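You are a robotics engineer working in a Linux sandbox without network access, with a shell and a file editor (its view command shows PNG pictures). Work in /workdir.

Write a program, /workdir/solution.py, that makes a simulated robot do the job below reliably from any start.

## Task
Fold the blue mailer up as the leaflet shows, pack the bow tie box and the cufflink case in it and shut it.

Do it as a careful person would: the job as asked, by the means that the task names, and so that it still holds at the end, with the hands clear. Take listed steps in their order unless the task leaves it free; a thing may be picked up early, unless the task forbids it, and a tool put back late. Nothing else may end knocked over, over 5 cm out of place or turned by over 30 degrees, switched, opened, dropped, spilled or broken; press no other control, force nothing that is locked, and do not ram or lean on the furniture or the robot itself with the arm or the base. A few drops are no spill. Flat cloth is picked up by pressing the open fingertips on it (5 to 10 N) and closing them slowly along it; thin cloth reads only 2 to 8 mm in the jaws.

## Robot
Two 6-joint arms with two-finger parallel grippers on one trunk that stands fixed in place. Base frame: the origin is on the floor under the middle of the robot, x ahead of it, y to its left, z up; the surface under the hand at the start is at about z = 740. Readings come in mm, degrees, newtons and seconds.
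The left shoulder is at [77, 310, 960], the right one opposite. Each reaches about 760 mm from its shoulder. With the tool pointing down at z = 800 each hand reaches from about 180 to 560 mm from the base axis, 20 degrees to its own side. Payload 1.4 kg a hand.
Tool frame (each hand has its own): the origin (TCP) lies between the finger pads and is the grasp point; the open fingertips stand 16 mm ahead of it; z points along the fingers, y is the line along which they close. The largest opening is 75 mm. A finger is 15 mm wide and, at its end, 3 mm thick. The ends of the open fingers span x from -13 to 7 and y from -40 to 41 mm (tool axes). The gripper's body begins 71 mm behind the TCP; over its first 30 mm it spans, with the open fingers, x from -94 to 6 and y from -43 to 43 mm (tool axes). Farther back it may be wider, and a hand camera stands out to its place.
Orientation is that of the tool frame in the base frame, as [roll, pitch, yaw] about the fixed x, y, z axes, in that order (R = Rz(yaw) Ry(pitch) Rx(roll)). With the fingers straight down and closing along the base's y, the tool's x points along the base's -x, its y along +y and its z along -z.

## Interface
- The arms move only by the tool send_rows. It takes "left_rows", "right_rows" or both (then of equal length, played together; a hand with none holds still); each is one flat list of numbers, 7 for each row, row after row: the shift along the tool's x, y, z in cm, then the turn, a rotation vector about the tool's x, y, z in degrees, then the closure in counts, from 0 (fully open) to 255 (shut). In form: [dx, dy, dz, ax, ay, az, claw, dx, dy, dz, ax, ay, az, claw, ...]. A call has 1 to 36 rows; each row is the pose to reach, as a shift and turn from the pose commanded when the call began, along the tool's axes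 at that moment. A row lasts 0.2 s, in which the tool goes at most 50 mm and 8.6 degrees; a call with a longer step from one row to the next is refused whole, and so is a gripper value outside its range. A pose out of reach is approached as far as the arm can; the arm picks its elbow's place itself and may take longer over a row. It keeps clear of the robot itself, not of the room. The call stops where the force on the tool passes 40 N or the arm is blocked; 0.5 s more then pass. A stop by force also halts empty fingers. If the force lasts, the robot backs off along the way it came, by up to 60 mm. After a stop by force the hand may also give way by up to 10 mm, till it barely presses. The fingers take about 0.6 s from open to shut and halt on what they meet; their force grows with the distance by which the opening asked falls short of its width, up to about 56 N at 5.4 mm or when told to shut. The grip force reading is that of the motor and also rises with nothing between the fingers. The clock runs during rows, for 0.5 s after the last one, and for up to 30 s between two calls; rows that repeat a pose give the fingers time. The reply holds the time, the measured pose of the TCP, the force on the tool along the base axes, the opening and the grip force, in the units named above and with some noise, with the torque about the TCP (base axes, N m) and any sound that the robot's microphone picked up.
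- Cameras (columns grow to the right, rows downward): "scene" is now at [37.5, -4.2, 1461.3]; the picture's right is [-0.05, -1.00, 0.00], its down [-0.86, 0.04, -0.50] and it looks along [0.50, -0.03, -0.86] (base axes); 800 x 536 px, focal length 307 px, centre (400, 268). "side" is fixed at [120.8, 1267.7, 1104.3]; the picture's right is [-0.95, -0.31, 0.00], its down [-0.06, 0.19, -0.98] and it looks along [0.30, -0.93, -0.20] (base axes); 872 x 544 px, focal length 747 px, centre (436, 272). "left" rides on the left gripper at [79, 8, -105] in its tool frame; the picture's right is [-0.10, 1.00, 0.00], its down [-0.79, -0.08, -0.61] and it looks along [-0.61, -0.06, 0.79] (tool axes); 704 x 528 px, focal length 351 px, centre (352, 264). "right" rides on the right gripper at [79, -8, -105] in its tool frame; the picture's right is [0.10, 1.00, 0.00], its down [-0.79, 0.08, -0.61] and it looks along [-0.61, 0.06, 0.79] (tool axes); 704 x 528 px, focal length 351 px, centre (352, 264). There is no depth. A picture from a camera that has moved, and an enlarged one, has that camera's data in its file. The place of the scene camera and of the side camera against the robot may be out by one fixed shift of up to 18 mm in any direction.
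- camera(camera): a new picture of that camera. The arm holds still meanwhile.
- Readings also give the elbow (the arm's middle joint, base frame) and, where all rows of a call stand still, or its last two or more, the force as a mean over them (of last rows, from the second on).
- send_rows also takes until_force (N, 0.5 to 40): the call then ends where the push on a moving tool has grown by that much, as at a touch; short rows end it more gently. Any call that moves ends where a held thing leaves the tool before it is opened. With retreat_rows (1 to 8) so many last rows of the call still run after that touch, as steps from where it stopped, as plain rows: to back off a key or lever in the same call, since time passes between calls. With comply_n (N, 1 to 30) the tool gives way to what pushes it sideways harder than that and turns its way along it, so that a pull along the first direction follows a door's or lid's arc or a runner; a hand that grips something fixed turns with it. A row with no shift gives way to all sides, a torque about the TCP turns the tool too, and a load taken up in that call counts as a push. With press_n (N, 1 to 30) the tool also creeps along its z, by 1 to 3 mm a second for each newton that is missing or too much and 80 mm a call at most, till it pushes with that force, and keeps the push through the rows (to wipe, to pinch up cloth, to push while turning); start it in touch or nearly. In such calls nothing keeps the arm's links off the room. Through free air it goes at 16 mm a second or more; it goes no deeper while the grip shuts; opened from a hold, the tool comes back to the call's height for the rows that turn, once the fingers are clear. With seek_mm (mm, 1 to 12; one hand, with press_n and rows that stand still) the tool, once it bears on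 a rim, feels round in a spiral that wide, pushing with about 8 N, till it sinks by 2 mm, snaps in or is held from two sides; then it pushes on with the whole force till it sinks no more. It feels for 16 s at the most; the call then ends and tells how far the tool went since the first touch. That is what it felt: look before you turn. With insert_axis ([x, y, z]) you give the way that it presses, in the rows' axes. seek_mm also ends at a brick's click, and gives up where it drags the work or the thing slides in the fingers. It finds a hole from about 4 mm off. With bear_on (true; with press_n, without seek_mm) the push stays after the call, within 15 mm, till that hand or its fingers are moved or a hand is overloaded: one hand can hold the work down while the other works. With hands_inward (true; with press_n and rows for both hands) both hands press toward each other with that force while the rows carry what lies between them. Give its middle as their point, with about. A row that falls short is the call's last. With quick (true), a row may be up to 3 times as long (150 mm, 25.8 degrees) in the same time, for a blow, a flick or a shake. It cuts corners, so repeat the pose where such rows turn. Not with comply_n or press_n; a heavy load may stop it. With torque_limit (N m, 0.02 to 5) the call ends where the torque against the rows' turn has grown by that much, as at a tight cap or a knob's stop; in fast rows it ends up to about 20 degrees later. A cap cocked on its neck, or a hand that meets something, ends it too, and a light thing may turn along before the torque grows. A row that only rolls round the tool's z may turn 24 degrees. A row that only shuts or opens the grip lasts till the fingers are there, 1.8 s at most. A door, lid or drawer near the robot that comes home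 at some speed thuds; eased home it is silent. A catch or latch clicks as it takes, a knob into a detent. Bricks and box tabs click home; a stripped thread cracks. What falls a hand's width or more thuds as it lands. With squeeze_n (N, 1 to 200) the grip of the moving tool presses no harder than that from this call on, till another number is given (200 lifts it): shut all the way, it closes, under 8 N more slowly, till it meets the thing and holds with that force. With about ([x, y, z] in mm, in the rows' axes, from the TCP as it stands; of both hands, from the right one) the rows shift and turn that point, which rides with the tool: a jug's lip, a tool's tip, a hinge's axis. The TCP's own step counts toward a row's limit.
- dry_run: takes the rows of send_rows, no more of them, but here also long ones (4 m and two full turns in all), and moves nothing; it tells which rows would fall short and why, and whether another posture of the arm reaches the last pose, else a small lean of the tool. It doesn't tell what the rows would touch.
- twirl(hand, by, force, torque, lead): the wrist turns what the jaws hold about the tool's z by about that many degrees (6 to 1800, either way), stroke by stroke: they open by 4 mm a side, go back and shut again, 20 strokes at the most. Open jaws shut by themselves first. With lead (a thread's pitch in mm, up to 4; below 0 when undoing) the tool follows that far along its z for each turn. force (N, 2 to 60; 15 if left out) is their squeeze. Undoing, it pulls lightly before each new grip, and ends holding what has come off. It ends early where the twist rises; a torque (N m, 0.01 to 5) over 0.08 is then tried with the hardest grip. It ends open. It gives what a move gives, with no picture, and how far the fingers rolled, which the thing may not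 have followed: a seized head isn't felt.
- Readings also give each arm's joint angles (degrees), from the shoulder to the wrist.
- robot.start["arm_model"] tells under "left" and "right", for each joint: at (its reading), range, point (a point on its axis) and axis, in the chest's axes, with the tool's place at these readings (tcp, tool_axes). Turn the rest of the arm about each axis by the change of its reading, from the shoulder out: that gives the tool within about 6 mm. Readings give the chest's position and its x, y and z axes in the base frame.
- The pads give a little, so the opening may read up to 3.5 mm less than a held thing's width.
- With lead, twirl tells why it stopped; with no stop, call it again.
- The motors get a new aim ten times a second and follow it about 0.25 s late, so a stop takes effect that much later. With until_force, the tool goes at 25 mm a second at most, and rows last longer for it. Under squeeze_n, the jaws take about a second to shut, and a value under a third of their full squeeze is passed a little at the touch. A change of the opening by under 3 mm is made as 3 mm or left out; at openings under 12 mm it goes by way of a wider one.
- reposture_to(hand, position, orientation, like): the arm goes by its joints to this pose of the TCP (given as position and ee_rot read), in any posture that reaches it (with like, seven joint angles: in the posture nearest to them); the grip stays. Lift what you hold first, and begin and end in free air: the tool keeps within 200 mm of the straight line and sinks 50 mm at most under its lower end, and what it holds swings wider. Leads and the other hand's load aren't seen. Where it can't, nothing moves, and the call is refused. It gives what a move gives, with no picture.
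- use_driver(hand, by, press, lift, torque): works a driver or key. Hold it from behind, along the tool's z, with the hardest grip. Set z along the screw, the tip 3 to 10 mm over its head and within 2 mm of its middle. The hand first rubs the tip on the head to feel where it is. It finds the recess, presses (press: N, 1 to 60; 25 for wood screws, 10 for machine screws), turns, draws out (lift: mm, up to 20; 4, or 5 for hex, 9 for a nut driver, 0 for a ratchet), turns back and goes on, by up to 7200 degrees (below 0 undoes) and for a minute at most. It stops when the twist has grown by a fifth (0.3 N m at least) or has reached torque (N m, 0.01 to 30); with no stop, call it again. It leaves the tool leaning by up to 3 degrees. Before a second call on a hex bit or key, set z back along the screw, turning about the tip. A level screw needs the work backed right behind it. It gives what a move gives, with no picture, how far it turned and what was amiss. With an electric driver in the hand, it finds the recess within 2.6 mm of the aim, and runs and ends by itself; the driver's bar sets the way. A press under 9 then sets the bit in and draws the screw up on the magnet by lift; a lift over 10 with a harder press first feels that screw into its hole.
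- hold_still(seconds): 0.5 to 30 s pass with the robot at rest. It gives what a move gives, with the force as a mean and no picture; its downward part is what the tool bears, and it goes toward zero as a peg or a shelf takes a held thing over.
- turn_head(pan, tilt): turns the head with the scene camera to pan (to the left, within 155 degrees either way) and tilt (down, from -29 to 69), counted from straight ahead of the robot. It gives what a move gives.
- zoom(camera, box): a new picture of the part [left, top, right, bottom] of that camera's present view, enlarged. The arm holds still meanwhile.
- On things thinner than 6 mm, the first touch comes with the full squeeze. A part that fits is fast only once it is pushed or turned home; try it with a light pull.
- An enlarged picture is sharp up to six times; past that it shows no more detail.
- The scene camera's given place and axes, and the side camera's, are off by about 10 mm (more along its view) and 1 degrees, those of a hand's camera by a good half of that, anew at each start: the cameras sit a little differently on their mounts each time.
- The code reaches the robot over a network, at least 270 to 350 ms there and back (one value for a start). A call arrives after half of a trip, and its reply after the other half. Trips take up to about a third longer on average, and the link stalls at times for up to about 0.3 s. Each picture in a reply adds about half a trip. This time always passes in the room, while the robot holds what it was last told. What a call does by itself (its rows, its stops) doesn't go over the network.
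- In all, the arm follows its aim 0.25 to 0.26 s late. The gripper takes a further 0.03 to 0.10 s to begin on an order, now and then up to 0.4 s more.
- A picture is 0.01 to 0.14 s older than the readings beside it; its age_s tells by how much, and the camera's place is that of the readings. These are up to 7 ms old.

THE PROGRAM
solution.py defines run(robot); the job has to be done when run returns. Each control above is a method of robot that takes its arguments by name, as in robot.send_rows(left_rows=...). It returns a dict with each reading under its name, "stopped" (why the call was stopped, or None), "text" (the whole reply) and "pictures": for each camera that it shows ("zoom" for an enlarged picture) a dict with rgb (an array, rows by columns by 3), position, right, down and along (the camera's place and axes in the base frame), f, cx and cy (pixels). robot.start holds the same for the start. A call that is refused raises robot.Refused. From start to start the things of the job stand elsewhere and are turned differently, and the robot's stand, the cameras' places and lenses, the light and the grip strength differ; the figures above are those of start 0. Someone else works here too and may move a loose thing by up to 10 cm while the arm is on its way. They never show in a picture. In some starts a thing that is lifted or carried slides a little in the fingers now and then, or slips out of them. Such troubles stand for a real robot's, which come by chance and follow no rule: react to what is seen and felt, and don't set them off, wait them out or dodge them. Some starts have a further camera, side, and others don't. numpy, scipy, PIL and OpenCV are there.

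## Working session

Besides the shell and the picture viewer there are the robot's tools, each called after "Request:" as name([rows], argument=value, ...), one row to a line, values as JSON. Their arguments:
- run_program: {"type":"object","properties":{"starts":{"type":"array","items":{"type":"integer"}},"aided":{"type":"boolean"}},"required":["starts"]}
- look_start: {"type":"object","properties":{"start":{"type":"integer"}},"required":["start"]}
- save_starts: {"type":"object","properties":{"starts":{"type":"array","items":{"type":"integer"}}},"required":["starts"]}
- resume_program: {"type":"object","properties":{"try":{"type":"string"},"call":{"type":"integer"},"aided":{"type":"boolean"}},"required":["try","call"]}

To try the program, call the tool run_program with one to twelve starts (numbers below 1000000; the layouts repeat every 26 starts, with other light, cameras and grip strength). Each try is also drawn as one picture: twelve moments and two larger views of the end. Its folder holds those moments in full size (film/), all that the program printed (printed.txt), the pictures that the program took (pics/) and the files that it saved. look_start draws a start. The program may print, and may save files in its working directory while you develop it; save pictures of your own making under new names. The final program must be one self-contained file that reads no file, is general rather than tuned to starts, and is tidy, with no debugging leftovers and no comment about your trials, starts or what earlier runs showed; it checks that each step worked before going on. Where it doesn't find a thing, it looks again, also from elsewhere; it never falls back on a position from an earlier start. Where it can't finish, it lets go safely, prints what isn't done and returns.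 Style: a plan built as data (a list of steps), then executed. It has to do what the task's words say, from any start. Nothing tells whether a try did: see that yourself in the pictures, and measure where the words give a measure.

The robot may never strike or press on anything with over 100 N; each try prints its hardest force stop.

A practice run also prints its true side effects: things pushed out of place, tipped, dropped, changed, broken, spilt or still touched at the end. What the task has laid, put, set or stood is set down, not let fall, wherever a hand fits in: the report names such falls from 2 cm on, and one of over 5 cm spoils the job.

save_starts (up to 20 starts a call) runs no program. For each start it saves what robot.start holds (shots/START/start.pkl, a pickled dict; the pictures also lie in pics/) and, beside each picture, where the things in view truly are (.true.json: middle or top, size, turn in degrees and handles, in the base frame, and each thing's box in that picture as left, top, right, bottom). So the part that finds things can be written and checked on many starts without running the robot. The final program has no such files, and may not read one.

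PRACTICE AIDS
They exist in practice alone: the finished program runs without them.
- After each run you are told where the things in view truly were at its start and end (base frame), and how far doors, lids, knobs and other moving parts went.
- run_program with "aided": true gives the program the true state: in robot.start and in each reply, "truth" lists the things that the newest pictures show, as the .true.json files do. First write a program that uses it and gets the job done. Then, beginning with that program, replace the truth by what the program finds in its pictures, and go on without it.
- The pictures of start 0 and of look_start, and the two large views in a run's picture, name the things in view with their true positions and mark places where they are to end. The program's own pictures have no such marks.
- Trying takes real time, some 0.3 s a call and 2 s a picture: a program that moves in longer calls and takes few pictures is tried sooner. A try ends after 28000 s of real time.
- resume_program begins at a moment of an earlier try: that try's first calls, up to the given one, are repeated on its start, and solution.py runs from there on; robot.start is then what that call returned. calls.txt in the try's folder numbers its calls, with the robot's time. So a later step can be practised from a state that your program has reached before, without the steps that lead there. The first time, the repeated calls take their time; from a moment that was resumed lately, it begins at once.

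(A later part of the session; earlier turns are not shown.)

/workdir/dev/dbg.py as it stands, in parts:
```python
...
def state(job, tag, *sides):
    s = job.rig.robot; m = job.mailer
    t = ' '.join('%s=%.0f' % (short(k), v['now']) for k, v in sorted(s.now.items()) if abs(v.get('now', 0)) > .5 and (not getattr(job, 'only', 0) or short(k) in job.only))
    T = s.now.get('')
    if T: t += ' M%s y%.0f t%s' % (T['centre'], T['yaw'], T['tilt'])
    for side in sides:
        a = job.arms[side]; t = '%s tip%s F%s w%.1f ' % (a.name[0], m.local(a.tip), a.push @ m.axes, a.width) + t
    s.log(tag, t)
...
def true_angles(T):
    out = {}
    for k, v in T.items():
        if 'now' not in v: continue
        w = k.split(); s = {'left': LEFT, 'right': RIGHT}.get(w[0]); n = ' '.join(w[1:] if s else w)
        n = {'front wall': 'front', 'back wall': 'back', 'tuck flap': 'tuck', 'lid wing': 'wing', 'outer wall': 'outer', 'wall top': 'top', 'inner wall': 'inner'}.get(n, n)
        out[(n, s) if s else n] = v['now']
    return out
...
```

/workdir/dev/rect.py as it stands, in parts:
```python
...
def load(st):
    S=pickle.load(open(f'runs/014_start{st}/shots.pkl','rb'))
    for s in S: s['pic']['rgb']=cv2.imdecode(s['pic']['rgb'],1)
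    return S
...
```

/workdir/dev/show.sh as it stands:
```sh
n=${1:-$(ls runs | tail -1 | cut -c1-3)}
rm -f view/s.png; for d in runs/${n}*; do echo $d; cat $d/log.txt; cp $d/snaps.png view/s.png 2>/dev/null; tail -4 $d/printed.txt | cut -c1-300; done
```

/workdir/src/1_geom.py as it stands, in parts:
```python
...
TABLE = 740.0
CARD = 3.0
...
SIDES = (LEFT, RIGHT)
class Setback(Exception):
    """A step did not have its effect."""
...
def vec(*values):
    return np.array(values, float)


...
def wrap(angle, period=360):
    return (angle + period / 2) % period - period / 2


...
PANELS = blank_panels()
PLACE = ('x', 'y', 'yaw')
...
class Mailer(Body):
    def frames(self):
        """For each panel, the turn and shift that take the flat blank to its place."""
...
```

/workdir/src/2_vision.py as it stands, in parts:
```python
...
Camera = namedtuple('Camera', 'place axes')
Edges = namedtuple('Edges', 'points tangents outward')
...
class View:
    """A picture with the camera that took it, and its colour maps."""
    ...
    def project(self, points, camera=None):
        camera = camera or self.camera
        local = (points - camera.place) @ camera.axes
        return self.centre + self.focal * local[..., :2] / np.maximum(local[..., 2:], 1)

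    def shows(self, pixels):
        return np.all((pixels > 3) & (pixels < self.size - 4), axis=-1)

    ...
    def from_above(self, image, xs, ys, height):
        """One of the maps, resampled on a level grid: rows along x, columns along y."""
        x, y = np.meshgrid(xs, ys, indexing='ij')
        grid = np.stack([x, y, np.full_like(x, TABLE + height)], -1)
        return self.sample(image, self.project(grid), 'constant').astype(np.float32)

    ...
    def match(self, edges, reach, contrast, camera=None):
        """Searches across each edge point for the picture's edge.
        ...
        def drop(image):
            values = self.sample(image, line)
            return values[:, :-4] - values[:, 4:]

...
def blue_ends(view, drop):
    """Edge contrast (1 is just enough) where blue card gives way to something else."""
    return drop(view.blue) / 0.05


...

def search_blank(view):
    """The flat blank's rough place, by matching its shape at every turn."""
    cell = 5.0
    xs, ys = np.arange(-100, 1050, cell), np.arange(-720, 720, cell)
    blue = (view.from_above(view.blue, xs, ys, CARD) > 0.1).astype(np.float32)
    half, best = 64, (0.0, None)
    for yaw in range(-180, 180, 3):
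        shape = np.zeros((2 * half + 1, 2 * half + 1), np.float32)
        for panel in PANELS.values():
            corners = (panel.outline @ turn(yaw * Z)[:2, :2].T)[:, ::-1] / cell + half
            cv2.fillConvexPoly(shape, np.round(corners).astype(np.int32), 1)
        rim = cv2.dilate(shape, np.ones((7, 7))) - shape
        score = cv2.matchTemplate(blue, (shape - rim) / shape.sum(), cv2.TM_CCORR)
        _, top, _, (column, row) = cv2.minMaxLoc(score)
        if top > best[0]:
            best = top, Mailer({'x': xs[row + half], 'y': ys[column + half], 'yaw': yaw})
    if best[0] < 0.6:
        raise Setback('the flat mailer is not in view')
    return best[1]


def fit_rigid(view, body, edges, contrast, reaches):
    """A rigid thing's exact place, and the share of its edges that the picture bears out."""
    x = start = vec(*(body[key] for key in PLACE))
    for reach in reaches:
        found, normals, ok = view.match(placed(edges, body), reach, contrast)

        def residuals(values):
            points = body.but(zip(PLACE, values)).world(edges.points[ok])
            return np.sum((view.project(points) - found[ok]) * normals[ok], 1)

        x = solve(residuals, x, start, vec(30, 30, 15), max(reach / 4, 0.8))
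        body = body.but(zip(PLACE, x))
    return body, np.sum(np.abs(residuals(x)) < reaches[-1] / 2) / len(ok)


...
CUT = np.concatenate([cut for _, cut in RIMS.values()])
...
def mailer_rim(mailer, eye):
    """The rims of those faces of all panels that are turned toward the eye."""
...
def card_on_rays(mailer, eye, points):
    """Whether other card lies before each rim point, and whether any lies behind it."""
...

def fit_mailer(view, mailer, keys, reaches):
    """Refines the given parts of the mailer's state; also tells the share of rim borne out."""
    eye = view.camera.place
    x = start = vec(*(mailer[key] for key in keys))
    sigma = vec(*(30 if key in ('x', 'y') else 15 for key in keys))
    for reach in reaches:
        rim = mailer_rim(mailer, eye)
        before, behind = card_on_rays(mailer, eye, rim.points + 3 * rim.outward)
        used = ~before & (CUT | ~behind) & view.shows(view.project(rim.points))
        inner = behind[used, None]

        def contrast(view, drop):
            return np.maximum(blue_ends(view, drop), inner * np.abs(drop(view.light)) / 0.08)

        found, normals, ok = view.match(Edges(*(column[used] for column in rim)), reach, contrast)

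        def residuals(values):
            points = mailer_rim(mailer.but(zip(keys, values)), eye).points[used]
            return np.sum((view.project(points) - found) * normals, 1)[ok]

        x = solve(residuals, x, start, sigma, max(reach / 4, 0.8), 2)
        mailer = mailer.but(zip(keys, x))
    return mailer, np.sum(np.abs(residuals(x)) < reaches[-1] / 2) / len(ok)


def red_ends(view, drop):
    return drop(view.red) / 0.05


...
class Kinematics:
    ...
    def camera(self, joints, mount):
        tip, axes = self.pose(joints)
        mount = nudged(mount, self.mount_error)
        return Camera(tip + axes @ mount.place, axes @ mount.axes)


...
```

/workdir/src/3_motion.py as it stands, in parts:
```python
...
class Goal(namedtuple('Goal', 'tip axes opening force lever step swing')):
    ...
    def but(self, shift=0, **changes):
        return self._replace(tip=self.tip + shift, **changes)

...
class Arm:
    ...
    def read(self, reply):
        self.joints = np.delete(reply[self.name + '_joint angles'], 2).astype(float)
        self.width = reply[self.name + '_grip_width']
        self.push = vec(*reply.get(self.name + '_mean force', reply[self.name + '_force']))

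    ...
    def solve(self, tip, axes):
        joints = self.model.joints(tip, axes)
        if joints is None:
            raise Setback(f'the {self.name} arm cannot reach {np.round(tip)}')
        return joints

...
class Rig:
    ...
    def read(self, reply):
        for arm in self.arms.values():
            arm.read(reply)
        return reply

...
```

```bash
cd /workdir && sh dev/show.sh
```

```text
runs/046_start4
176/466s tuck(0).1 l tip[-2.5 69.1 51.1] F[ 1.5  5.3 -0.6] w0.0 r tip[   0.8 -103.5  133.6] F[ 1.9 -8.  -1. ] w0.0 lLw=88 L=54 rLw=88 tf=18 M[442.0, -14.0, 741.0] y-88 t0
179/469s tuck(0).2 l tip[ 0.2 65.7 55.1] F[ 0.8 11.9  0.4] w0.0 r tip[   3.3 -103.   126.5] F[-0.3 -3.1  3.9] w0.0 lLw=88 L=54 rLw=88 tf=25 M[442.0, -14.0, 741.0] y-87 t0
180/470s tuck(0).3 l tip[-2.1 64.1 55.2] F[-3.2 -1.  -1.9] w0.0 r tip[   4.8 -107.7  106. ] F[ 1.  -2.4  3.1] w0.0 lLw=88 L=56 rLw=88 tf=38 M[441.0, -14.0, 742.0] y-86 t0
182/472s tuck(0).4 l tip[-0.4 73.5 61. ] F[-3.4  1.3 -1. ] w0.0 r tip[  2.4 -99.4  87.7] F[ 2.2 -6.8  2.2] w0.0 lLw=88 L=59 rLw=88 tf=47 M[453.0, -13.0, 744.0] y-87 t3
183/474s tuck(0).5 l tip[-1.4 74.3 60.3] F[-4.1 -1.9  0.8] w0.0 r tip[  2.5 -68.2  77.7] F[ 2.2 -5.3  1.5] w0.0 lLw=88 L=50 rLw=88 tf=86 M[453.0, -13.0, 744.0] y-86 t2
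185/476s tuck(0).6 l tip[-0.6 62.8 54.8] F[-1.6  2.8 -0.8] w0.0 r tip[ -4.2 -34.3  80.1] F[0.1 1.3 0.8] w0.0 lLw=88 L=45 rLw=88 tf=125 M[431.0, -12.0, 750.0] y-88 t8
186/483s tuck(0).7 l tip[-0.8 62.  54.6] F[-4.  -2.   0.2] w0.0 r tip[ -5.  -37.8  79. ] F[-0.5  0.8  2. ] w0.0 lLw=88 L=45 rLw=88 tf=124 M[431.0, -12.0, 749.0] y-88 t7
188/487s tuck(0).8 l tip[-131.2   86.4   80. ] F[ 2.4  7.6 -0.7] w0.0 r tip[  60.1 -103.   180.9] F[ 0.2  0.1 -1.9] w0.0 lLw=88 L=45 rLw=88 tf=73 M[439.0, -15.0, 741.0] y-87 t0
191/491s tuck: seen [440.3  -2.3 -86.2] 0.56 lLw=88 L=45 rLw=88 tf=73 M[439.0, -15.0, 741.0] y-87 t0
191/491s == checkpoint tuck
193/501s shut(0).1 l tip[-1.9 66.5 50. ] F[ 2.8  6.3 -1.4] w0.0 r tip[  0.6 -43.9 147.2] F[ 0.1 -0.5  0.5] w62.7 lLw=88 L=45 rLw=88 tf=75 M[438.0, -14.0, 741.0] y-87 t0
195/503s shut(0).2 l tip[ 1.  63.7 54.2] F[ 1.2  6.4 -0.8] w0.0 r tip[  0.7 -36.9 140.7] F[0.5 0.2 2.7] w59.7 lLw=88 L=45 rLw=88 tf=91 M[439.0, -15.0, 741.0] y-86 t0
196/505s shut(0).3 l tip[ 0.9 63.4 54.5] F[ 0.2  2.1 -2. ] w0.0 r tip[  1.  -30.1 135. ] F[ 1.  -1.6  2.8] w53.7 lLw=88 L=44 rLw=88 tf=106 M[438.0, -15.0, 741.0] y-86 t0
197/506s shut(0).4 l tip[-0.1 61.4 54.2] F[-0.9  1.3 -0.7] w0.0 r tip[ -0.4 -28.4 117.6] F[ 0.6 -1.4  3.5] w45.0 lLw=88 L=48 rLw=88 tf=119 M[438.0, -15.0, 741.0] y-85 t0
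199/509s shut(0).5 l tip[-0.  61.4 55.4] F[-0.2  3.2 -1.3] w0.0 r tip[ -1.3 -29.9 112.3] F[ 0.4 -0.5  3.7] w38.4 lLw=88 L=52 rLw=88 tf=124 M[438.0, -15.0, 741.0] y-85 t0
201/511s shut(0).6 l tip[ 1.2 60.4 56.4] F[0.5 3.5 0.3] w0.0 r tip[ -0.6 -38.8  99.4] F[ 1.2 -0.1  2.8] w32.1 lLw=89 L=63 rLw=89 tf=123 M[437.0, -16.0, 742.0] y-84 t0
202/513s    KEY stopped in row 3 (right hand) the held thing left the tool; the commanded pose is now the measured one
202/513s    !! stopped in row 3 (right hand): the held thing left the tool; the commanded pose is now the measured one
202/513s shut(0).7 l tip[-1.  62.9 57.5] F[ 0.3  0.9 -0.3] w0.0 r tip[ -2.3 -44.2  93.8] F[ 1.3  0.4 -0.1] w27.6 lLw=89 L=69 rLw=89 tf=126 M[434.0, -14.0, 741.0] y-84 t0
205/529s shut(0).8 l tip[-0.3 62.8 56. ] F[0.  0.6 0.4] w0.0 r tip[ -1.5 -62.6  55. ] F[ 0.6 -0.8  8.5] w54.9 lLw=89 L=91 rLw=89 tf=88 M[436.0, -14.0, 741.0] y-84 t0
207/532s shut(0).9 r tip[ -0.7 -49.5 107.2] F[-0.9 -1.1 -4.3] w54.6 lLw=89 L=91 rLw=89 tf=88 M[436.0, -14.0, 741.0] y-84 t0
208/535s shut(0).10 l tip[-129.5   82.4   80.6] F[ 2.1  5.9 -1.4] w0.0 r tip[ -0.8 -48.  167.1] F[-0.1  0.  -2.3] w54.6 lLw=89 L=91 rLw=89 tf=88 M[436.0, -14.0, 741.0] y-84 t0
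211/539s shut: seen [436.9  -2.  -84.1] 0.67 lLw=89 L=91 rLw=89 tf=88 M[436.0, -14.0, 741.0] y-84 t0
211/539s == checkpoint shut
214/561s later: seen [436.9  -1.9 -84. ] 0.67 lLw=89 L=91 rLw=89 tf=88 M[436.0, -14.0, 741.0] y-84 t0
```

View /workdir/view/s.png

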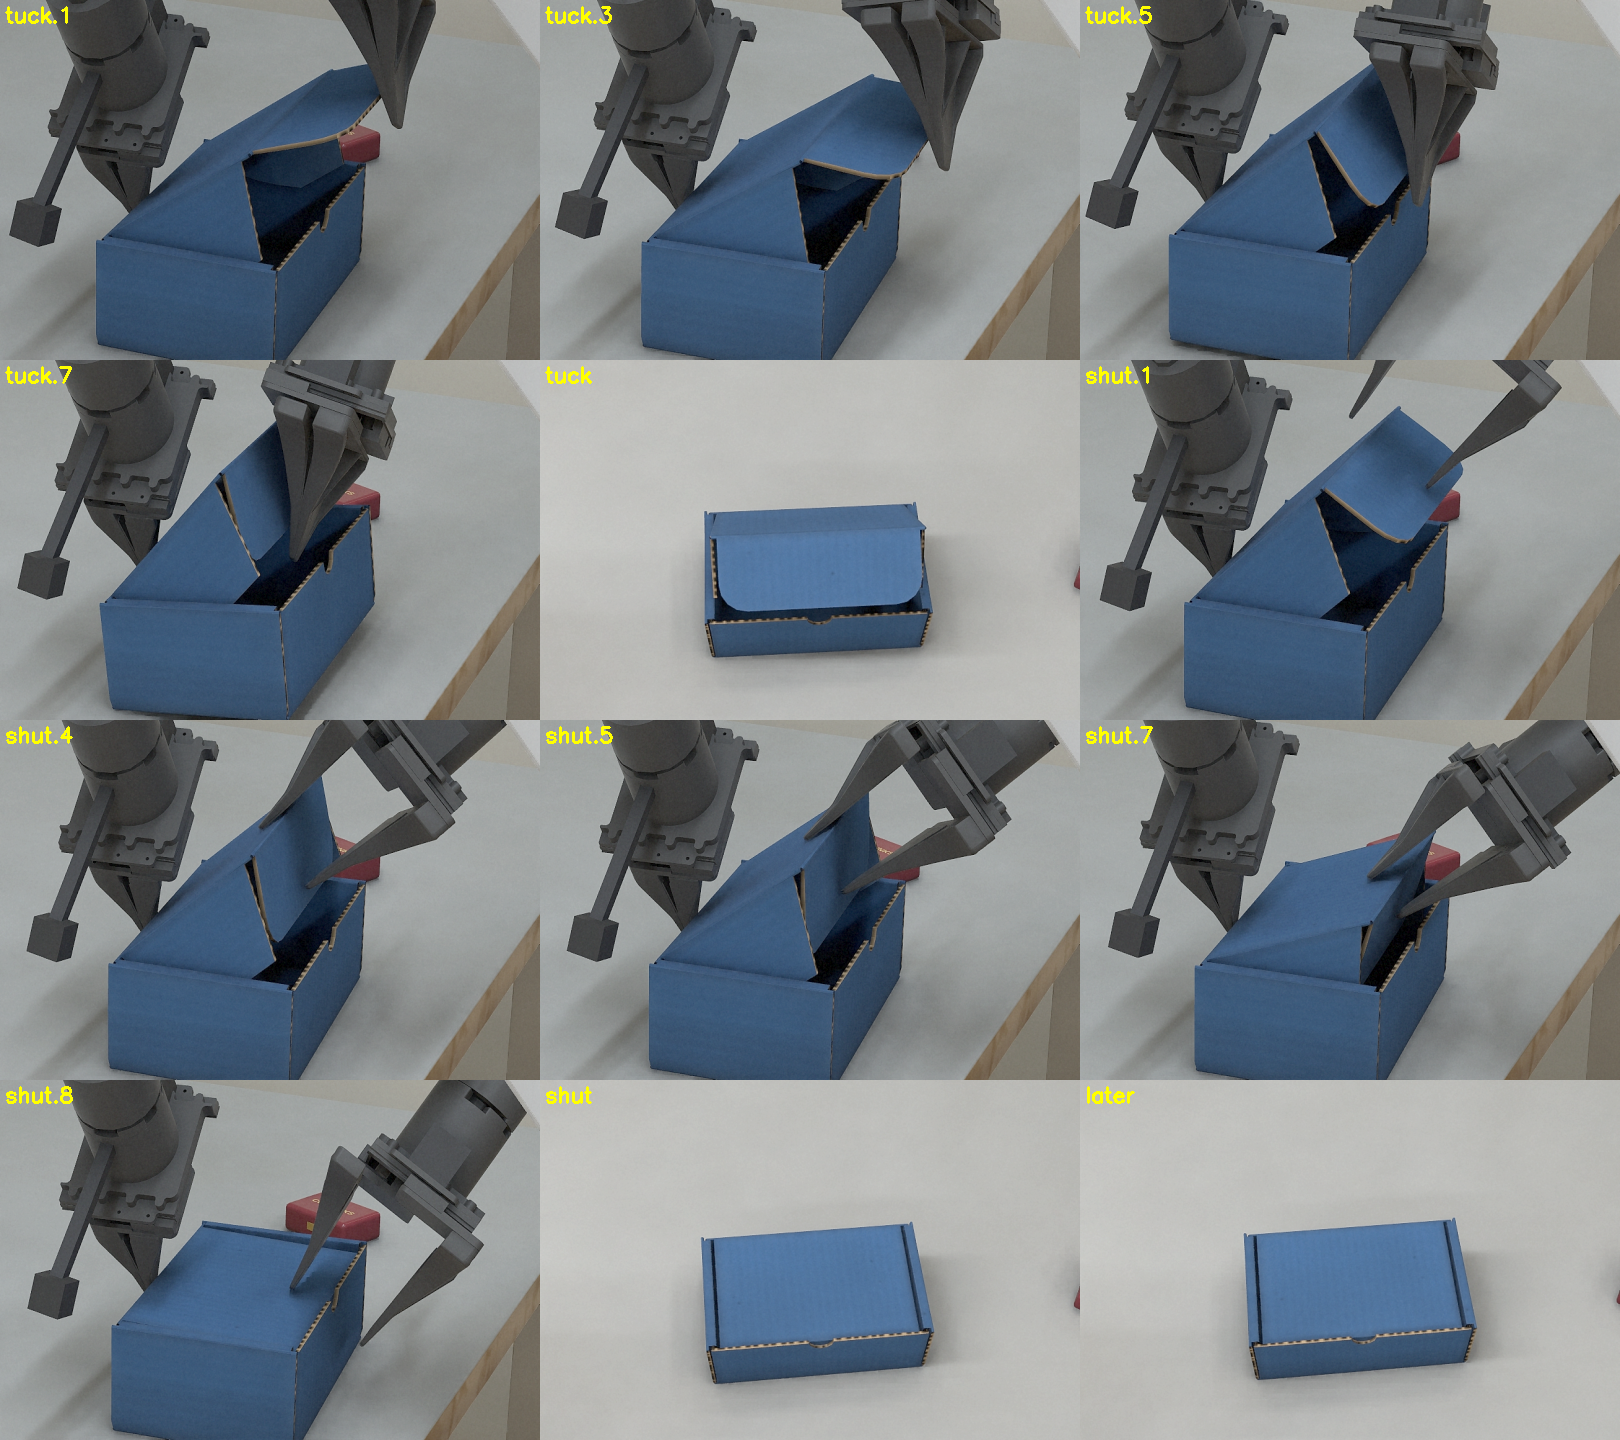

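```bash
cd /workdir && cp -r src src_046 && python3 - <<'E'
import pickle,glob,json
for f in sorted(glob.glob('runs/*/views.pkl')):
    V=pickle.load(open(f,'rb')); print(f.split('/')[1],[v['tag'] for v in V])
import numpy as np
for s in range(26):
    T=json.load(open(glob.glob(f'shots/{s}/pics/*scene*.true.json')[0])); T=T if isinstance(T,list) else T.get('things',T)
    d={t['name']:t for t in T}
    print(s,*[(n[:3],[round(c) for c in d[n]['centre'][:2]],round(d[n]['yaw'])) for n in ('blue mailer','bow tie box','cufflink case') if n in d])
print(d['bow tie box'],d['cufflink case'])
E
```

```text
017_start1 ['A']
017_start4 ['A']
018_start4 ['A', 't']
019_start4 ['0', 'tuck', 'A done']
020_start4 ['front', 'tuck']
021_start4 ['front', 'tuck']
022_start4 ['front', 'tuck', 'tuck']
024_start4 ['front', 'tuck', 'A done']
025_start4 ['peeled']
026_start4 ['peeled', 'end']
028_start4 ['tuck', 'A done']
029_start4 ['back', 'front.3', 'front.4', 'front', 'carry', 'carry']
031_start4 ['front.1', 'back.1', 'ears', 'front.1', 'back.1', 'ears']
033_start4 ['front.1', 'back.1', 'ears', 'front.1']
035_start4 ['ears', 'ears', 'roll.2', 'roll.4', 'roll.5', 'roll.6', 'roll']
036_start4 ['back', 'front.4', 'front', 'carry', 'carry']
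037_start4 ['ears', 'ears', 'roll']
038_start4 ['roll', 'roll']
039_start4 ['roll']
040_start4 ['seated', 'wings']
041_start4 ['drawn']
043_start4 ['wings', 'lower', 'shut']
044_start4 ['lower']
045_start4 ['shut', 'later']
046_start4 ['tuck', 'shut', 'later']
0 ('blu', [479, -92], -23) ('bow', [473, 455], -57) ('cuf', [477, -418], -136)
1 ('blu', [417, -130], -12) ('bow', [495, 308], -13) ('cuf', [450, -498], -16)
2 ('blu', [474, 107], -57) ('bow', [426, 407], -28) ('cuf', [355, -130], -104)
3 ('blu', [467, 150], -163) ('bow', [541, 377], -59) ('cuf', [519, -406], -173)
4 ('blu', [447, 2], 38) ('bow', [533, 450], 56) ('cuf', [506, -296], 116)
5 ('blu', [369, -16], -108) ('bow', [599, 265], -139) ('cuf', [318, -315], -94)
6 ('blu', [479, 24], -60) ('bow', [353, 306], 23) ('cuf', [511, -413], 86)
7 ('blu', [426, -64], -128) ('bow', [303, 322], -12) ('cuf', [359, -355], 140)
8 ('blu', [475, -46], -26) ('bow', [485, 340], 73) ('cuf', [373, -247], 162)
9 ('blu', [349, -9], -67) ('bow', [513, 305], 89) ('cuf', [268, -333], 47)
10 ('blu', [552, 69], 31) ('bow', [589, 399], 170) ('cuf', [520, -401], 176)
11 ('blu', [404, 32], 125) ('bow', [418, 324], 175) ('cuf', [401, -388], 32)
12 ('blu', [329, 11], -82) ('bow', [335, 408], -90) ('cuf', [321, -333], -99)
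13 ('blu', [399, 20], -76) ('bow', [471, 278], 81) ('cuf', [536, -231], 69)
14 ('blu', [386, 7], -48) ('bow', [372, 307], -112) ('cuf', [224, -293], 41)
15 ('blu', [508, -26], 46) ('bow', [525, 390], 122) ('cuf', [510, -256], -168)
16 ('blu', [372, -27], -83) ('bow', [512, 273], -146) ('cuf', [273, -410], 21)
17 ('blu', [364, -75], -26) ('bow', [558, 273], 92) ('cuf', [527, -327], 98)
18 ('blu', [365, -35], -70) ('bow', [516, 264], -38) ('cuf', [335, -439], -107)
19 ('blu', [511, 108], 140) ('bow', [606, 332], 113) ('cuf', [457, -252], -84)
20 ('blu', [404, 44], -89) ('bow', [325, 457], 139) ('cuf', [346, -343], 76)
21 ('blu', [406, 62], -25) ('bow', [355, 410], -63) ('cuf', [363, -246], 12)
22 ('blu', [433, -52], -89) ('bow', [623, 231], 66) ('cuf', [551, -270], 177)
23 ('blu', [512, 134], -164) ('bow', [355, 379], -103) ('cuf', [420, -297], 97)
24 ('blu', [423, 53], -34) ('bow', [315, 457], 155) ('cuf', [309, -130], 96)
25 ('blu', [506, 49], 2) ('bow', [539, 423], -60) ('cuf', [368, -342], 36)
{'name': 'bow tie box', 'centre': [539.0, 423.0, 749.0], 'size': [110.0, 50.0, 19.0], 'yaw': -60.0, 'tilt': 0, 'foot_top_z': [740.0, 759.0], 'box': [189, 247, 230, 284]} {'name': 'cufflink case', 'centre': [368.0, -342.0, 751.0], 'size': [66.0, 46.0, 22.0], 'yaw': 36.0, 'tilt': 0, 'foot_top_z': [740.0, 762.0], 'box': [504, 287, 538, 318]}
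```

```bash
cd /workdir && python3 - <<'E'
s=open('src/2_vision.py').read()
a=s.index('def search_blank'); b=s.index('def fit_rigid')
s=s[:a]+'''def silhouette(view, mailer, cell, half):
    """The patch of table that the mailer hides from a view, on a grid round its origin."""
    shape, eye = np.zeros((2 * half + 1, 2 * half + 1), np.float32), view.camera.place
    for name, (axes, origin) in mailer.frames().items():
        rays = origin + PANELS[name].outline @ axes[:, :2].T + CARD / 2 * axes[:, 2] - eye
        ground = eye + rays * (TABLE + CARD - eye[2]) / rays[:, 2:] - mailer.origin
        cv2.fillConvexPoly(shape, np.round(ground[:, 1::-1] / cell + half).astype(np.int32), 1)
    return shape


def search_mailer(view, mailer, spins):
    """The mailer's rough place, by matching its shape all over the table at several turns."""
    cell, half = 4.0, 90
    xs, ys = np.arange(-150, 1150, cell), np.arange(-760, 760, cell)
    blue = (view.from_above(view.blue, xs, ys, CARD) > 0.1).astype(np.float32)
    fits = []
    for spin in spins:
        turned = mailer.but({'yaw': wrap(mailer['yaw'] + spin)})
        shape = silhouette(view, turned, cell, half)
        rim = cv2.dilate(shape, np.ones((9, 9))) - shape
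        score = cv2.matchTemplate(blue, (shape - rim) / shape.sum(), cv2.TM_CCORR)
        _, top, _, (column, row) = cv2.minMaxLoc(score)
        fits.append((top, turned.but({'x': xs[row + half], 'y': ys[column + half]})))
    top, found = max(fits, key=lambda fit: fit[0])
    if top < 0.55:
        raise Setback('the mailer is not in view')
    return found


'''+s[b:]
a=s.index('def fit_mailer'); b=s.index('def red_ends')
s=s[:a]+'''def match_rim(view, mailer, reach):
    """Which rim points should show in the view, and what `View.match` finds for them."""
    eye = view.camera.place
    rim = mailer_rim(mailer, eye)
    before, behind = card_on_rays(mailer, eye, rim.points + 3 * rim.outward)
    used = ~before & (CUT | ~behind) & view.shows(view.project(rim.points))

    def contrast(view, drop):
        shading = behind[used, None] * np.abs(drop(view.light)) / 0.08
        return np.maximum(blue_ends(view, drop), shading)

    return used, *view.match(Edges(*(column[used] for column in rim)), reach, contrast)


def rim_score(view, mailer, reach=2):
    """The rim points that the view bears out, less those that it does not."""
    ok = match_rim(view, mailer, reach)[3]
    return 2 * ok.sum() - len(ok)


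def fit_mailer(view, mailer, keys, reaches):
    """Refines the given parts of the mailer's state."""
    eye = view.camera.place
    x = start = vec(*(mailer[key] for key in keys))
    sigma = vec(*(30 if key in ('x', 'y') else 4 for key in keys))
    for reach in reaches:
        used, found, normals, ok = match_rim(view, mailer, reach)

        def residuals(values):
            points = mailer_rim(mailer.but(zip(keys, values)), eye).points[used]
            return np.sum((view.project(points) - found) * normals, 1)[ok]

        x = solve(residuals, x, start, sigma, max(reach / 4, 0.8), 2)
        mailer = mailer.but(zip(keys, x))
    return mailer


def read_mailer(view, mailer, unsure):
    """The mailer's state in a view. `unsure` gives the range of each crease that may have moved."""
    fits = []
    for guess in (mailer, search_mailer(view, mailer, range(-30, 31, 3))):
        for reaches in ((20, 12, 8, 5), (8, 5, 3)):
            guess = fit_mailer(view, guess, PLACE, reaches)
            for key, (low, high) in unsure.items():
                guess = max((guess.but({key: angle}) for angle in np.arange(low, high + 1, 3)),
                            key=lambda m: rim_score(view, m, 3))
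        guess = fit_mailer(view, guess, PLACE + tuple(unsure), (5, 3, 3))
        fits.append((rim_score(view, guess), guess))
    return max(fits, key=lambda fit: fit[0])[::-1]


'''+s[b:]
open('src/2_vision.py','w').write(s)
E
cat > dev/vt.py <<'E'
"""vision test on saved views"""
import sys,glob,pickle,time
G={}; exec(''.join(open(f).read() for f in sorted(glob.glob('src/*.py')))+open('dev/dbg.py').read(),G); globals().update(G)
def load(f):
    for d in pickle.load(open(f,'rb')):
        v=View(dict(rgb=cv2.imdecode(d['png'],1),f=d['f'],cx=d['cx'],cy=d['cy']),Camera(*d['cam'])); yield d,v
def draw(v,m):
    im=np.ascontiguousarray(v.rgb[:,:,::-1]); used,found,n,ok=match_rim(v,m,2); px=v.project(mailer_rim(m,v.camera.place).points[used])
    for p,o in zip(px,ok): cv2.circle(im,tuple(int(round(c)) for c in p),1,(0,255,0) if o else (0,0,255),-1)
    return im
if __name__=='__main__' or 1:
  if sys.argv[0].endswith('vt.py'):
    rng=np.random.default_rng(0)
    E=lambda *w:{(k+' ear',s):(0,110) for k in ('front','back') for s in SIDES}
    cases={('026','peeled'):{'front':(0,40),'tuck':(0,40)},('036','back'):{'back':(0,110),'lid':(-10,20),'tuck':(0,40)},('036','front'):{'front':(0,110),'back':(60,100)},('036','carry'):{'front':(60,110),'back':(60,100)},
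      ('037','ears'):{'back':(60,100),**E()},('040','seated'):{'lid':(-10,40),'tuck':(0,40),('wing',1):(0,90),('wing',-1):(0,90)},
      ('040','wings'):{'lid':(-10,90),'tuck':(0,40),('wing',1):(0,90),('wing',-1):(0,90)},('044','lower'):{'lid':(0,92),'tuck':(0,40),('wing',1):(0,90),('wing',-1):(0,90)},
      ('045','shut'):{'lid':(0,92),'tuck':(0,120)},('046','tuck'):{'lid':(0,92),'tuck':(0,120)},('046','shut'):{'lid':(0,92),'tuck':(0,120)}}
    ims=[]
    for (run,tag),uns in cases.items():
        for d,v in load(glob.glob(f'runs/{run}*/views.pkl')[0]):
            if d['tag']!=tag: continue
            m=Mailer(d['mailer']).but(true_angles(d['truth']))
            for rep in range(2):
                g=m.but({k:m[k]+rng.uniform(-1,1)*a for k,a in zip(PLACE,(25,25,8))}).but({k:np.clip(m[k]+rng.uniform(-20,20),*r) for k,r in uns.items()})
                t=time.time(); r,sc=read_mailer(v,g,uns)
                print(run,tag,'%.1fs'%(time.time()-t),sc,rim_score(v,m),match_rim(v,r,2)[3].size,vec(*(r[k]-m[k] for k in PLACE)),' '.join('%.0f/%.0f'%(r[k],m[k]) for k in uns))
            ims.append(cv2.resize(draw(v,r),(600,400),interpolation=cv2.INTER_AREA))
    ims+= [0*ims[0]]*(-len(ims)%3)
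    cv2.imwrite('view/s.png',np.vstack([np.hstack(ims[i:i+3]) for i in range(0,len(ims),3)]))
E
python3 dev/vt.py
```

```text
026 peeled 0.7s 396 396 400 [-0.   0.1 -0. ] 20/19 -1/0
026 peeled 0.7s 396 396 400 [-0.   0.1 -0. ] 20/19 -1/0
036 back 1.0s 404 404 474 [ 0.1 -0.4  0. ] 85/89 9/1 9/15
036 back 1.1s 409 404 449 [-0.3 -0.4 -0. ] 88/89 2/1 14/15
036 front 0.9s 95 279 363 [-0.1  5.7  1.8] 77/84 83/82
036 front 1.0s 281 279 375 [ 0.2 -0.7  0. ] 84/84 82/82
036 carry 0.7s 471 469 497 [-0.5 -0.4  0. ] 84/84 76/76
036 carry 0.6s 471 469 497 [-0.5 -0.4  0. ] 84/84 76/76
036 carry 0.6s 481 479 497 [-0.4 -0.  -0. ] 84/84 75/76
036 carry 0.7s 481 479 497 [-0.4 -0.  -0. ] 84/84 75/76
037 ears 2.6s 385 443 487 [-0.3  0.4 -0. ] 76/76 -1/-1 84/87 -3/-20 82/83
037 ears 2.3s 385 443 487 [-0.3  0.4 -0. ] 76/76 -1/-1 84/87 -3/-20 82/83
037 ears 2.2s 437 435 487 [-0.2  0.2 -0. ] 79/79 88/88 81/86 83/82 82/82
037 ears 2.2s 440 435 488 [-0.2  0.2 -0. ] 79/79 88/88 81/86 83/82 82/82
040 seated 1.4s 372 372 396 [-0.2 -0.   0.1] -2/-1 18/16 2/0 1/0
040 seated 1.5s 322 372 396 [-0.2 -0.2 -0.2] -4/-1 24/16 3/0 5/0
040 wings 1.7s 30 146 382 [-31.3  -0.8   0.2] 2/14 32/16 58/52 85/52
040 wings 1.5s 293 146 381 [ 0.5  0.1 -0. ] 16/14 19/16 56/52 55/52
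044 lower 1.4s 361 309 391 [ 0.7 -0.   0. ] 54/54 22/18 76/88 84/88
044 lower 1.5s 351 309 385 [0.8 0.  0. ] 54/54 22/18 76/88 83/88
045 shut 1.1s 206 208 230 [-0.5 -0.1 -0.1] 72/71 9/13
045 shut 1.1s 208 208 230 [-0.5 -0.1 -0.1] 72/71 8/13
046 tuck 1.1s 360 355 394 [ 0.  -0.   0.1] 45/45 72/73
046 tuck 1.1s 354 355 398 [ 0.3 -0.1  0. ] 46/45 80/73
046 shut 1.2s 287 259 375 [-0.2  0.7  0.1] 49/91 66/88
046 shut 1.2s 250 259 390 [-0.4  0.8  0.1] 54/91 95/88
```

View /workdir/view/s.png

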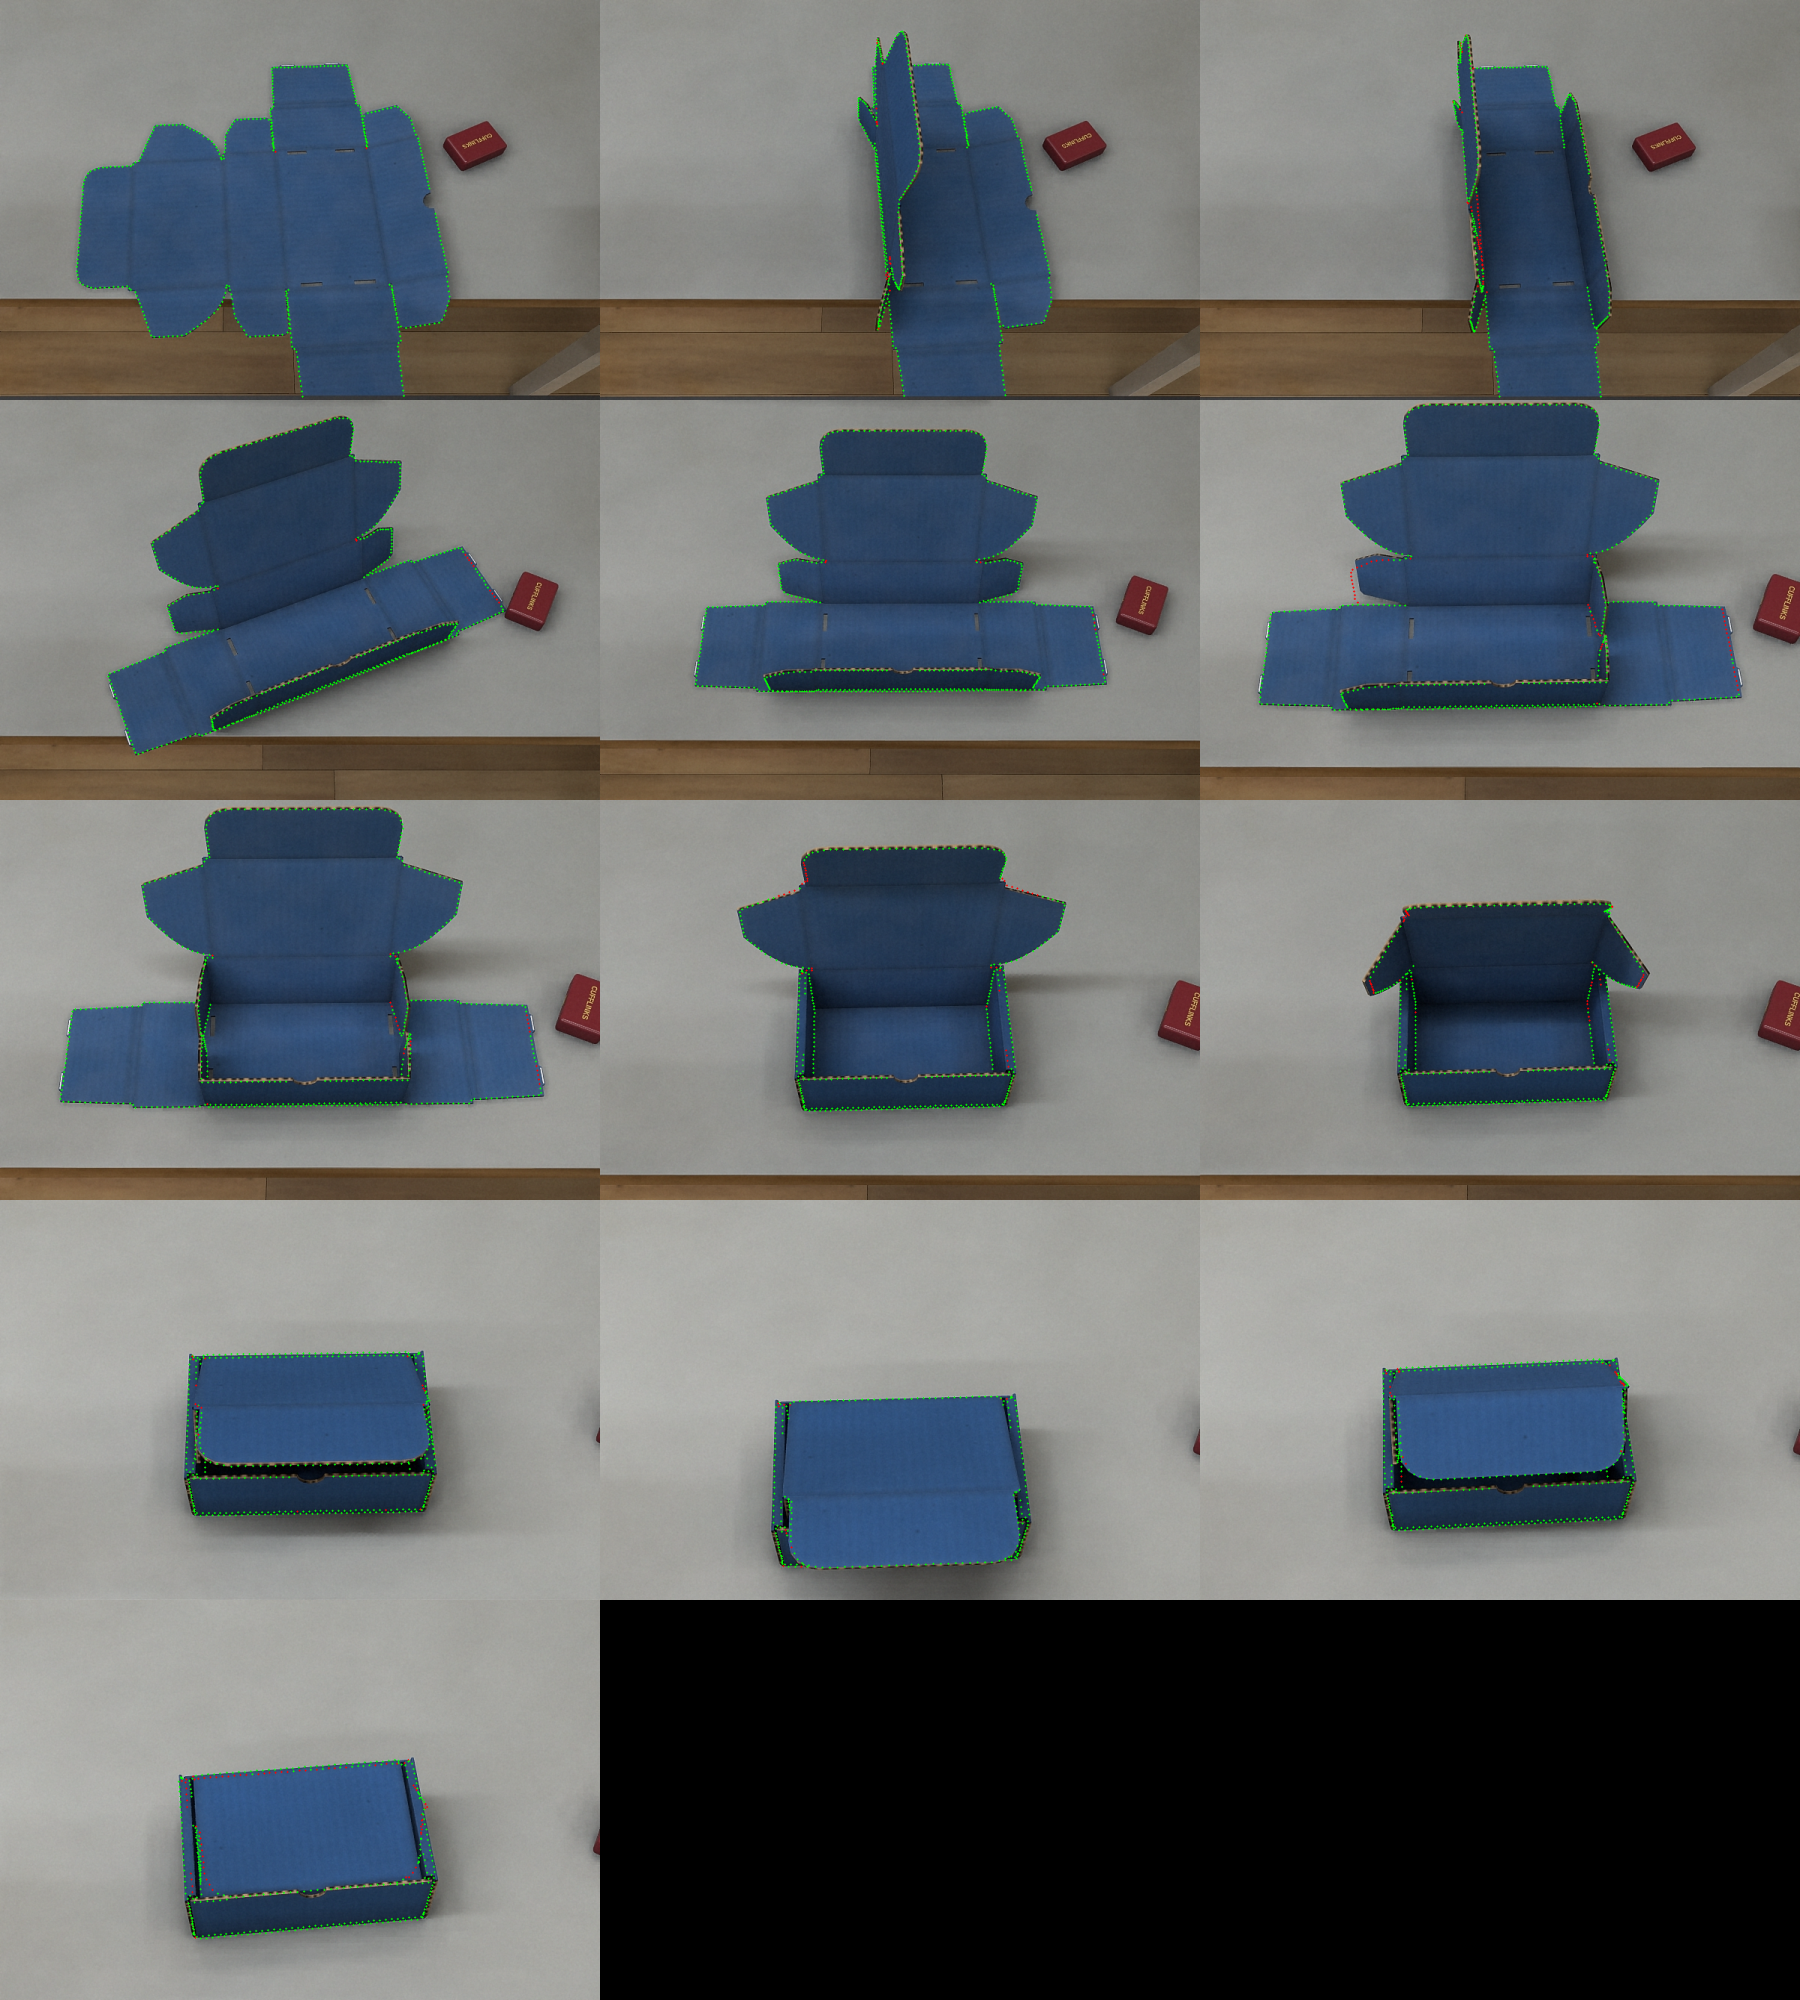

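```bash
cd /workdir && ls runs/026_start4 runs/046_start4 | head -30; for r in 017_start4 026_start4 028_start4 036_start4 037_start4 038_start4 040_start4; do f=$(ls runs/$r/*.py 2>/dev/null | head -1); [ -n "$f" ] && echo "## $r" && sed -n '/^def run/,$p' $f; done
```

```text
runs/026_start4:
calls.txt
cp_peeled.pkl
film
film.png
log.txt
pics
printed.txt
snaps.png
solution.py
views.pkl

runs/046_start4:
calls.txt
cp_shut.pkl
cp_tuck.pkl
film
film.png
log.txt
pics
printed.txt
snaps.png
solution.py
views.pkl
## 017_start4
def run(robot):
    j=begin(robot,Workbench); log=j.rig.robot.log
    j.survey(); log(j.edge,j.mailer.state)
    for s in SIDES:
        j.calibrate(s); k=j.arms[s].model; log(k.zeros,k.shift,k.mount_error,'sag',j.arms[s].sag*10)
    checkpoint(j,'cal')
    see=j.see_blank
    def sb():
        r=see(); state(j,'blank off %.0f %s'%(r,vec(*[j.mailer[k] for k in PLACE]))); return r
    j.see_blank=sb
    lid=LEFT if abs(wrap(j.mailer['yaw']))<90 else RIGHT; j.lid_side=lid
    try: j.drag_blank(np.clip(j.edge+110,390,450),100*lid,90+90*lid)
    except Setback as e: log(e)
    del j.see_blank
    snap(j,'A',r=400); checkpoint(j,'A')
## 026_start4
def run(robot):
    j=begin(robot,Workbench); log=j.rig.robot.log
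    lid=j.lid_side; fr=-lid; near=lid*X; LE=(0,8,16,24,32)
    play(j,'peel',(j.peel(fr,'front',67,near,40*near,l,squeeze=18) for l in LE))
    j.rig.play(hover({fr:[j.aside(fr)]})); see(j,'peeled'); checkpoint(j,'peeled')
    down,up=j.hold_down(lid,(60,40),-Z-0.9*Y-0.2*near,near,20)
    arc=j.arc('front',near,40*near,8)
    j.rig.play(hover({lid:down[:2],fr:[arc(110,35,50,swing=True,step=45),arc(85,3,50)]}),move({lid:down[2:]})); state(j,'before',fr,lid)
    for r in (75,65,55): j.rig.play(move({fr:[arc(r,3,50,step=10)]})); state(j,'under',fr,lid)
    last=10
    for top,wait in ((45,0),(60,0),(60,8),(90,0),(90,8),(115,0),(135,0),(135,0),(135,8)):
        j.rig.play(move({fr:[arc(50,t,50 if t<100 else 150-t,3,step=15) for t in np.arange(top,last,-8)[::-1]]},rest=1)); state(j,'to %d'%top,fr)
        if wait: j.rig.robot.hold_still(seconds=wait); state(j,'  waited')
        last=max(5,top*.4-10)
        j.rig.play(move({fr:[arc(50,t,50,step=20) for t in np.arange(last,top-10,12)[::-1]]})); state(j,'    rest')
    j.rig.robot.hold_still(seconds=20); state(j,'  waited')
    j.rig.play(hover({fr:[arc(100,last,50),j.aside(fr)],lid:up+[j.aside(lid)]})); see(j,'end')
## 028_start4
def run(robot):
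    j=begin(robot,Workbench); log=j.rig.robot.log
    lid=j.lid_side; fr=-lid; near=lid*X; LE=(0,8,16,24,32)
    play(j,'tuck',(j.peel(lid,'tuck',61,near,30*near,l) for l in LE))
    j.rig.play(hover({lid:[j.aside(lid)]})); see(j,'tuck',(0,80,0),300); checkpoint(j,'tuck')
    def back(l):
        down,up=j.hold_down(fr,(0,-30),-Z+1.4*Y-0.2*near,near,22)
        arc=j.arc('tuck',near,0,l); a2=j.arc('back',near,0,l)
        on=up[0]
        return [hover({fr:down[:2],lid:[arc(100,35,50,swing=True,step=45),arc(80,3,50)]}),
            move({fr:down[2:]}), move({lid:[arc(48,3,50,step=10)]}),
            move({lid:[a2(np.interp(t,(0,30),(228,215)),t,50,1,step=25) for t in range(5,46,5)]}),
            move({lid:[a2(215,t,50,1.5,step=25) for t in range(50,101,10)]}),
            move({lid:[a2(170,90,50,1.5),a2(52,85,50,4)]}),
            move({lid:[a2(52,t,50,6,step=12) for t in (95,105,115,125,135)]}),
            move({fr:[on,on.back(30).but(-40*j.mailer.axes@Y),on.back(60).but(-110*j.mailer.axes@Y)]}),
            move({lid:[a2(52,t,50,8,step=12) for t in (145,155,165)]},rest=25),
            move({lid:[a2(52,t,50) for t in (150,130,110,90,70)]+[a2(130,50,50)]}),
            hover({fr:[j.aside(fr)],lid:[j.aside(lid)]})]
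    play(j,'back',map(back,LE),{4:('side',(0,50,100)),6:('side',(0,0,70)),8:('side',(0,0,70))})
    see(j,'A done'); checkpoint(j,'back')
## 036_start4
def run(robot):
    j=begin(robot,Workbench); log=j.rig.robot.log
    lid=j.lid_side; fr=-lid; near=lid*X; LE=(0,8,16,24,32)
    def away(): j.rig.play(hover({s:[j.aside(s)] for s in SIDES}))
    play(j,'back',(j.raise_back_wall(lid,near,l) for l in LE),{3:('side',(0,0,70))})
    away(); see(j,'back'); checkpoint(j,'back')
    play(j,'front',(j.raise_front_wall(fr,near,l) for l in LE),{4:('scene',(0,0,70))})
    away(); see(j,'front'); checkpoint(j,'front')
    end=Mailer(dict(x=420,y=0,yaw=-90))
    for k in range(2):
        n,moves,res=max((j.carry_box(fr,c,end) for c in (X,-X)),key=lambda r:r[0]); log('carry',n,res.state['yaw'])
        j.rig.play(*moves); j.mailer=res; away(); see(j,'carry')
    checkpoint(j,'B')
## 037_start4
def run(robot):
    j=begin(robot,Workbench); log=j.rig.robot.log
    def away(): j.rig.play(hover({s:[j.aside(s)] for s in SIDES}))
    j.mailer=j.mailer.but({'back':75})
    for side in (RIGHT,LEFT):
        grip=j.wall_grip(-side*X,-50*side*X,30)
        j.rig.play(*j.take_wall(-side,grip,15))
        for wall in ('front','back'):
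            play(j,wall,[j.fold_ear(side,wall,l) for l in (0,8,16)])
        j.rig.play(*j.leave_wall(-side,grip))
        away(); see(j,'ears',r=230)
    checkpoint(j,'ears')
    side=LEFT
    grip=j.wall_grip(-side*X,-50*side*X,30)
    play(j,'take',[j.take_wall(-side,grip,15)])
    at=('side',(side*90,0,50),110)
    play(j,'right',[j.right_back_wall(side,l) for l in (0,6,12)],{1:at})
    play(j,'roll',[j.roll_side(side,grip,l) for l in (25,20,15)],{5:at,6:at})
    j.rig.play(*j.leave_wall(-side,grip))
    away(); see(j,'roll',r=230); checkpoint(j,'left')
## 038_start4
def run(robot):
    j=begin(robot,Workbench); log=j.rig.robot.log
    def away(): j.rig.play(hover({s:[j.aside(s)] for s in SIDES}))
    for side in (LEFT,RIGHT):
        grip=j.wall_grip(-side*X,-50*side*X,30)
        play(j,'take',[j.take_wall(-side,grip,15)])
        at=('side',(side*90,0,50),110)
        if side==LEFT: play(j,'right',[j.right_back_wall(side,l) for l in (0,6,12)])
        play(j,'roll',[j.roll_side(side,grip,l) for l in (25,20,15)],{5:at,6:at})
        j.rig.play(*j.leave_wall(-side,grip))
        away(); see(j,'roll',r=230); checkpoint(j,'side%d'%side)
## 040_start4
def run(robot):
    j=begin(robot,Workbench); log=j.rig.robot.log
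    def away(): j.rig.play(hover({s:[j.aside(s)] for s in SIDES}))
    for side in SIDES:
        play(j,'seat',[j.seat_tabs(side,0,l) for l in (5,10)]); away()
    see(j,'seated',r=230); checkpoint(j,'box')
    at=('side',(0,10,100),150)
    play(j,'wings',[j.fold_wings(l) for l in (45,40,50)],{1:at,2:at,3:at})
    away(); see(j,'wings',r=230); snap(j,'after',*at); checkpoint(j,'wings')
```

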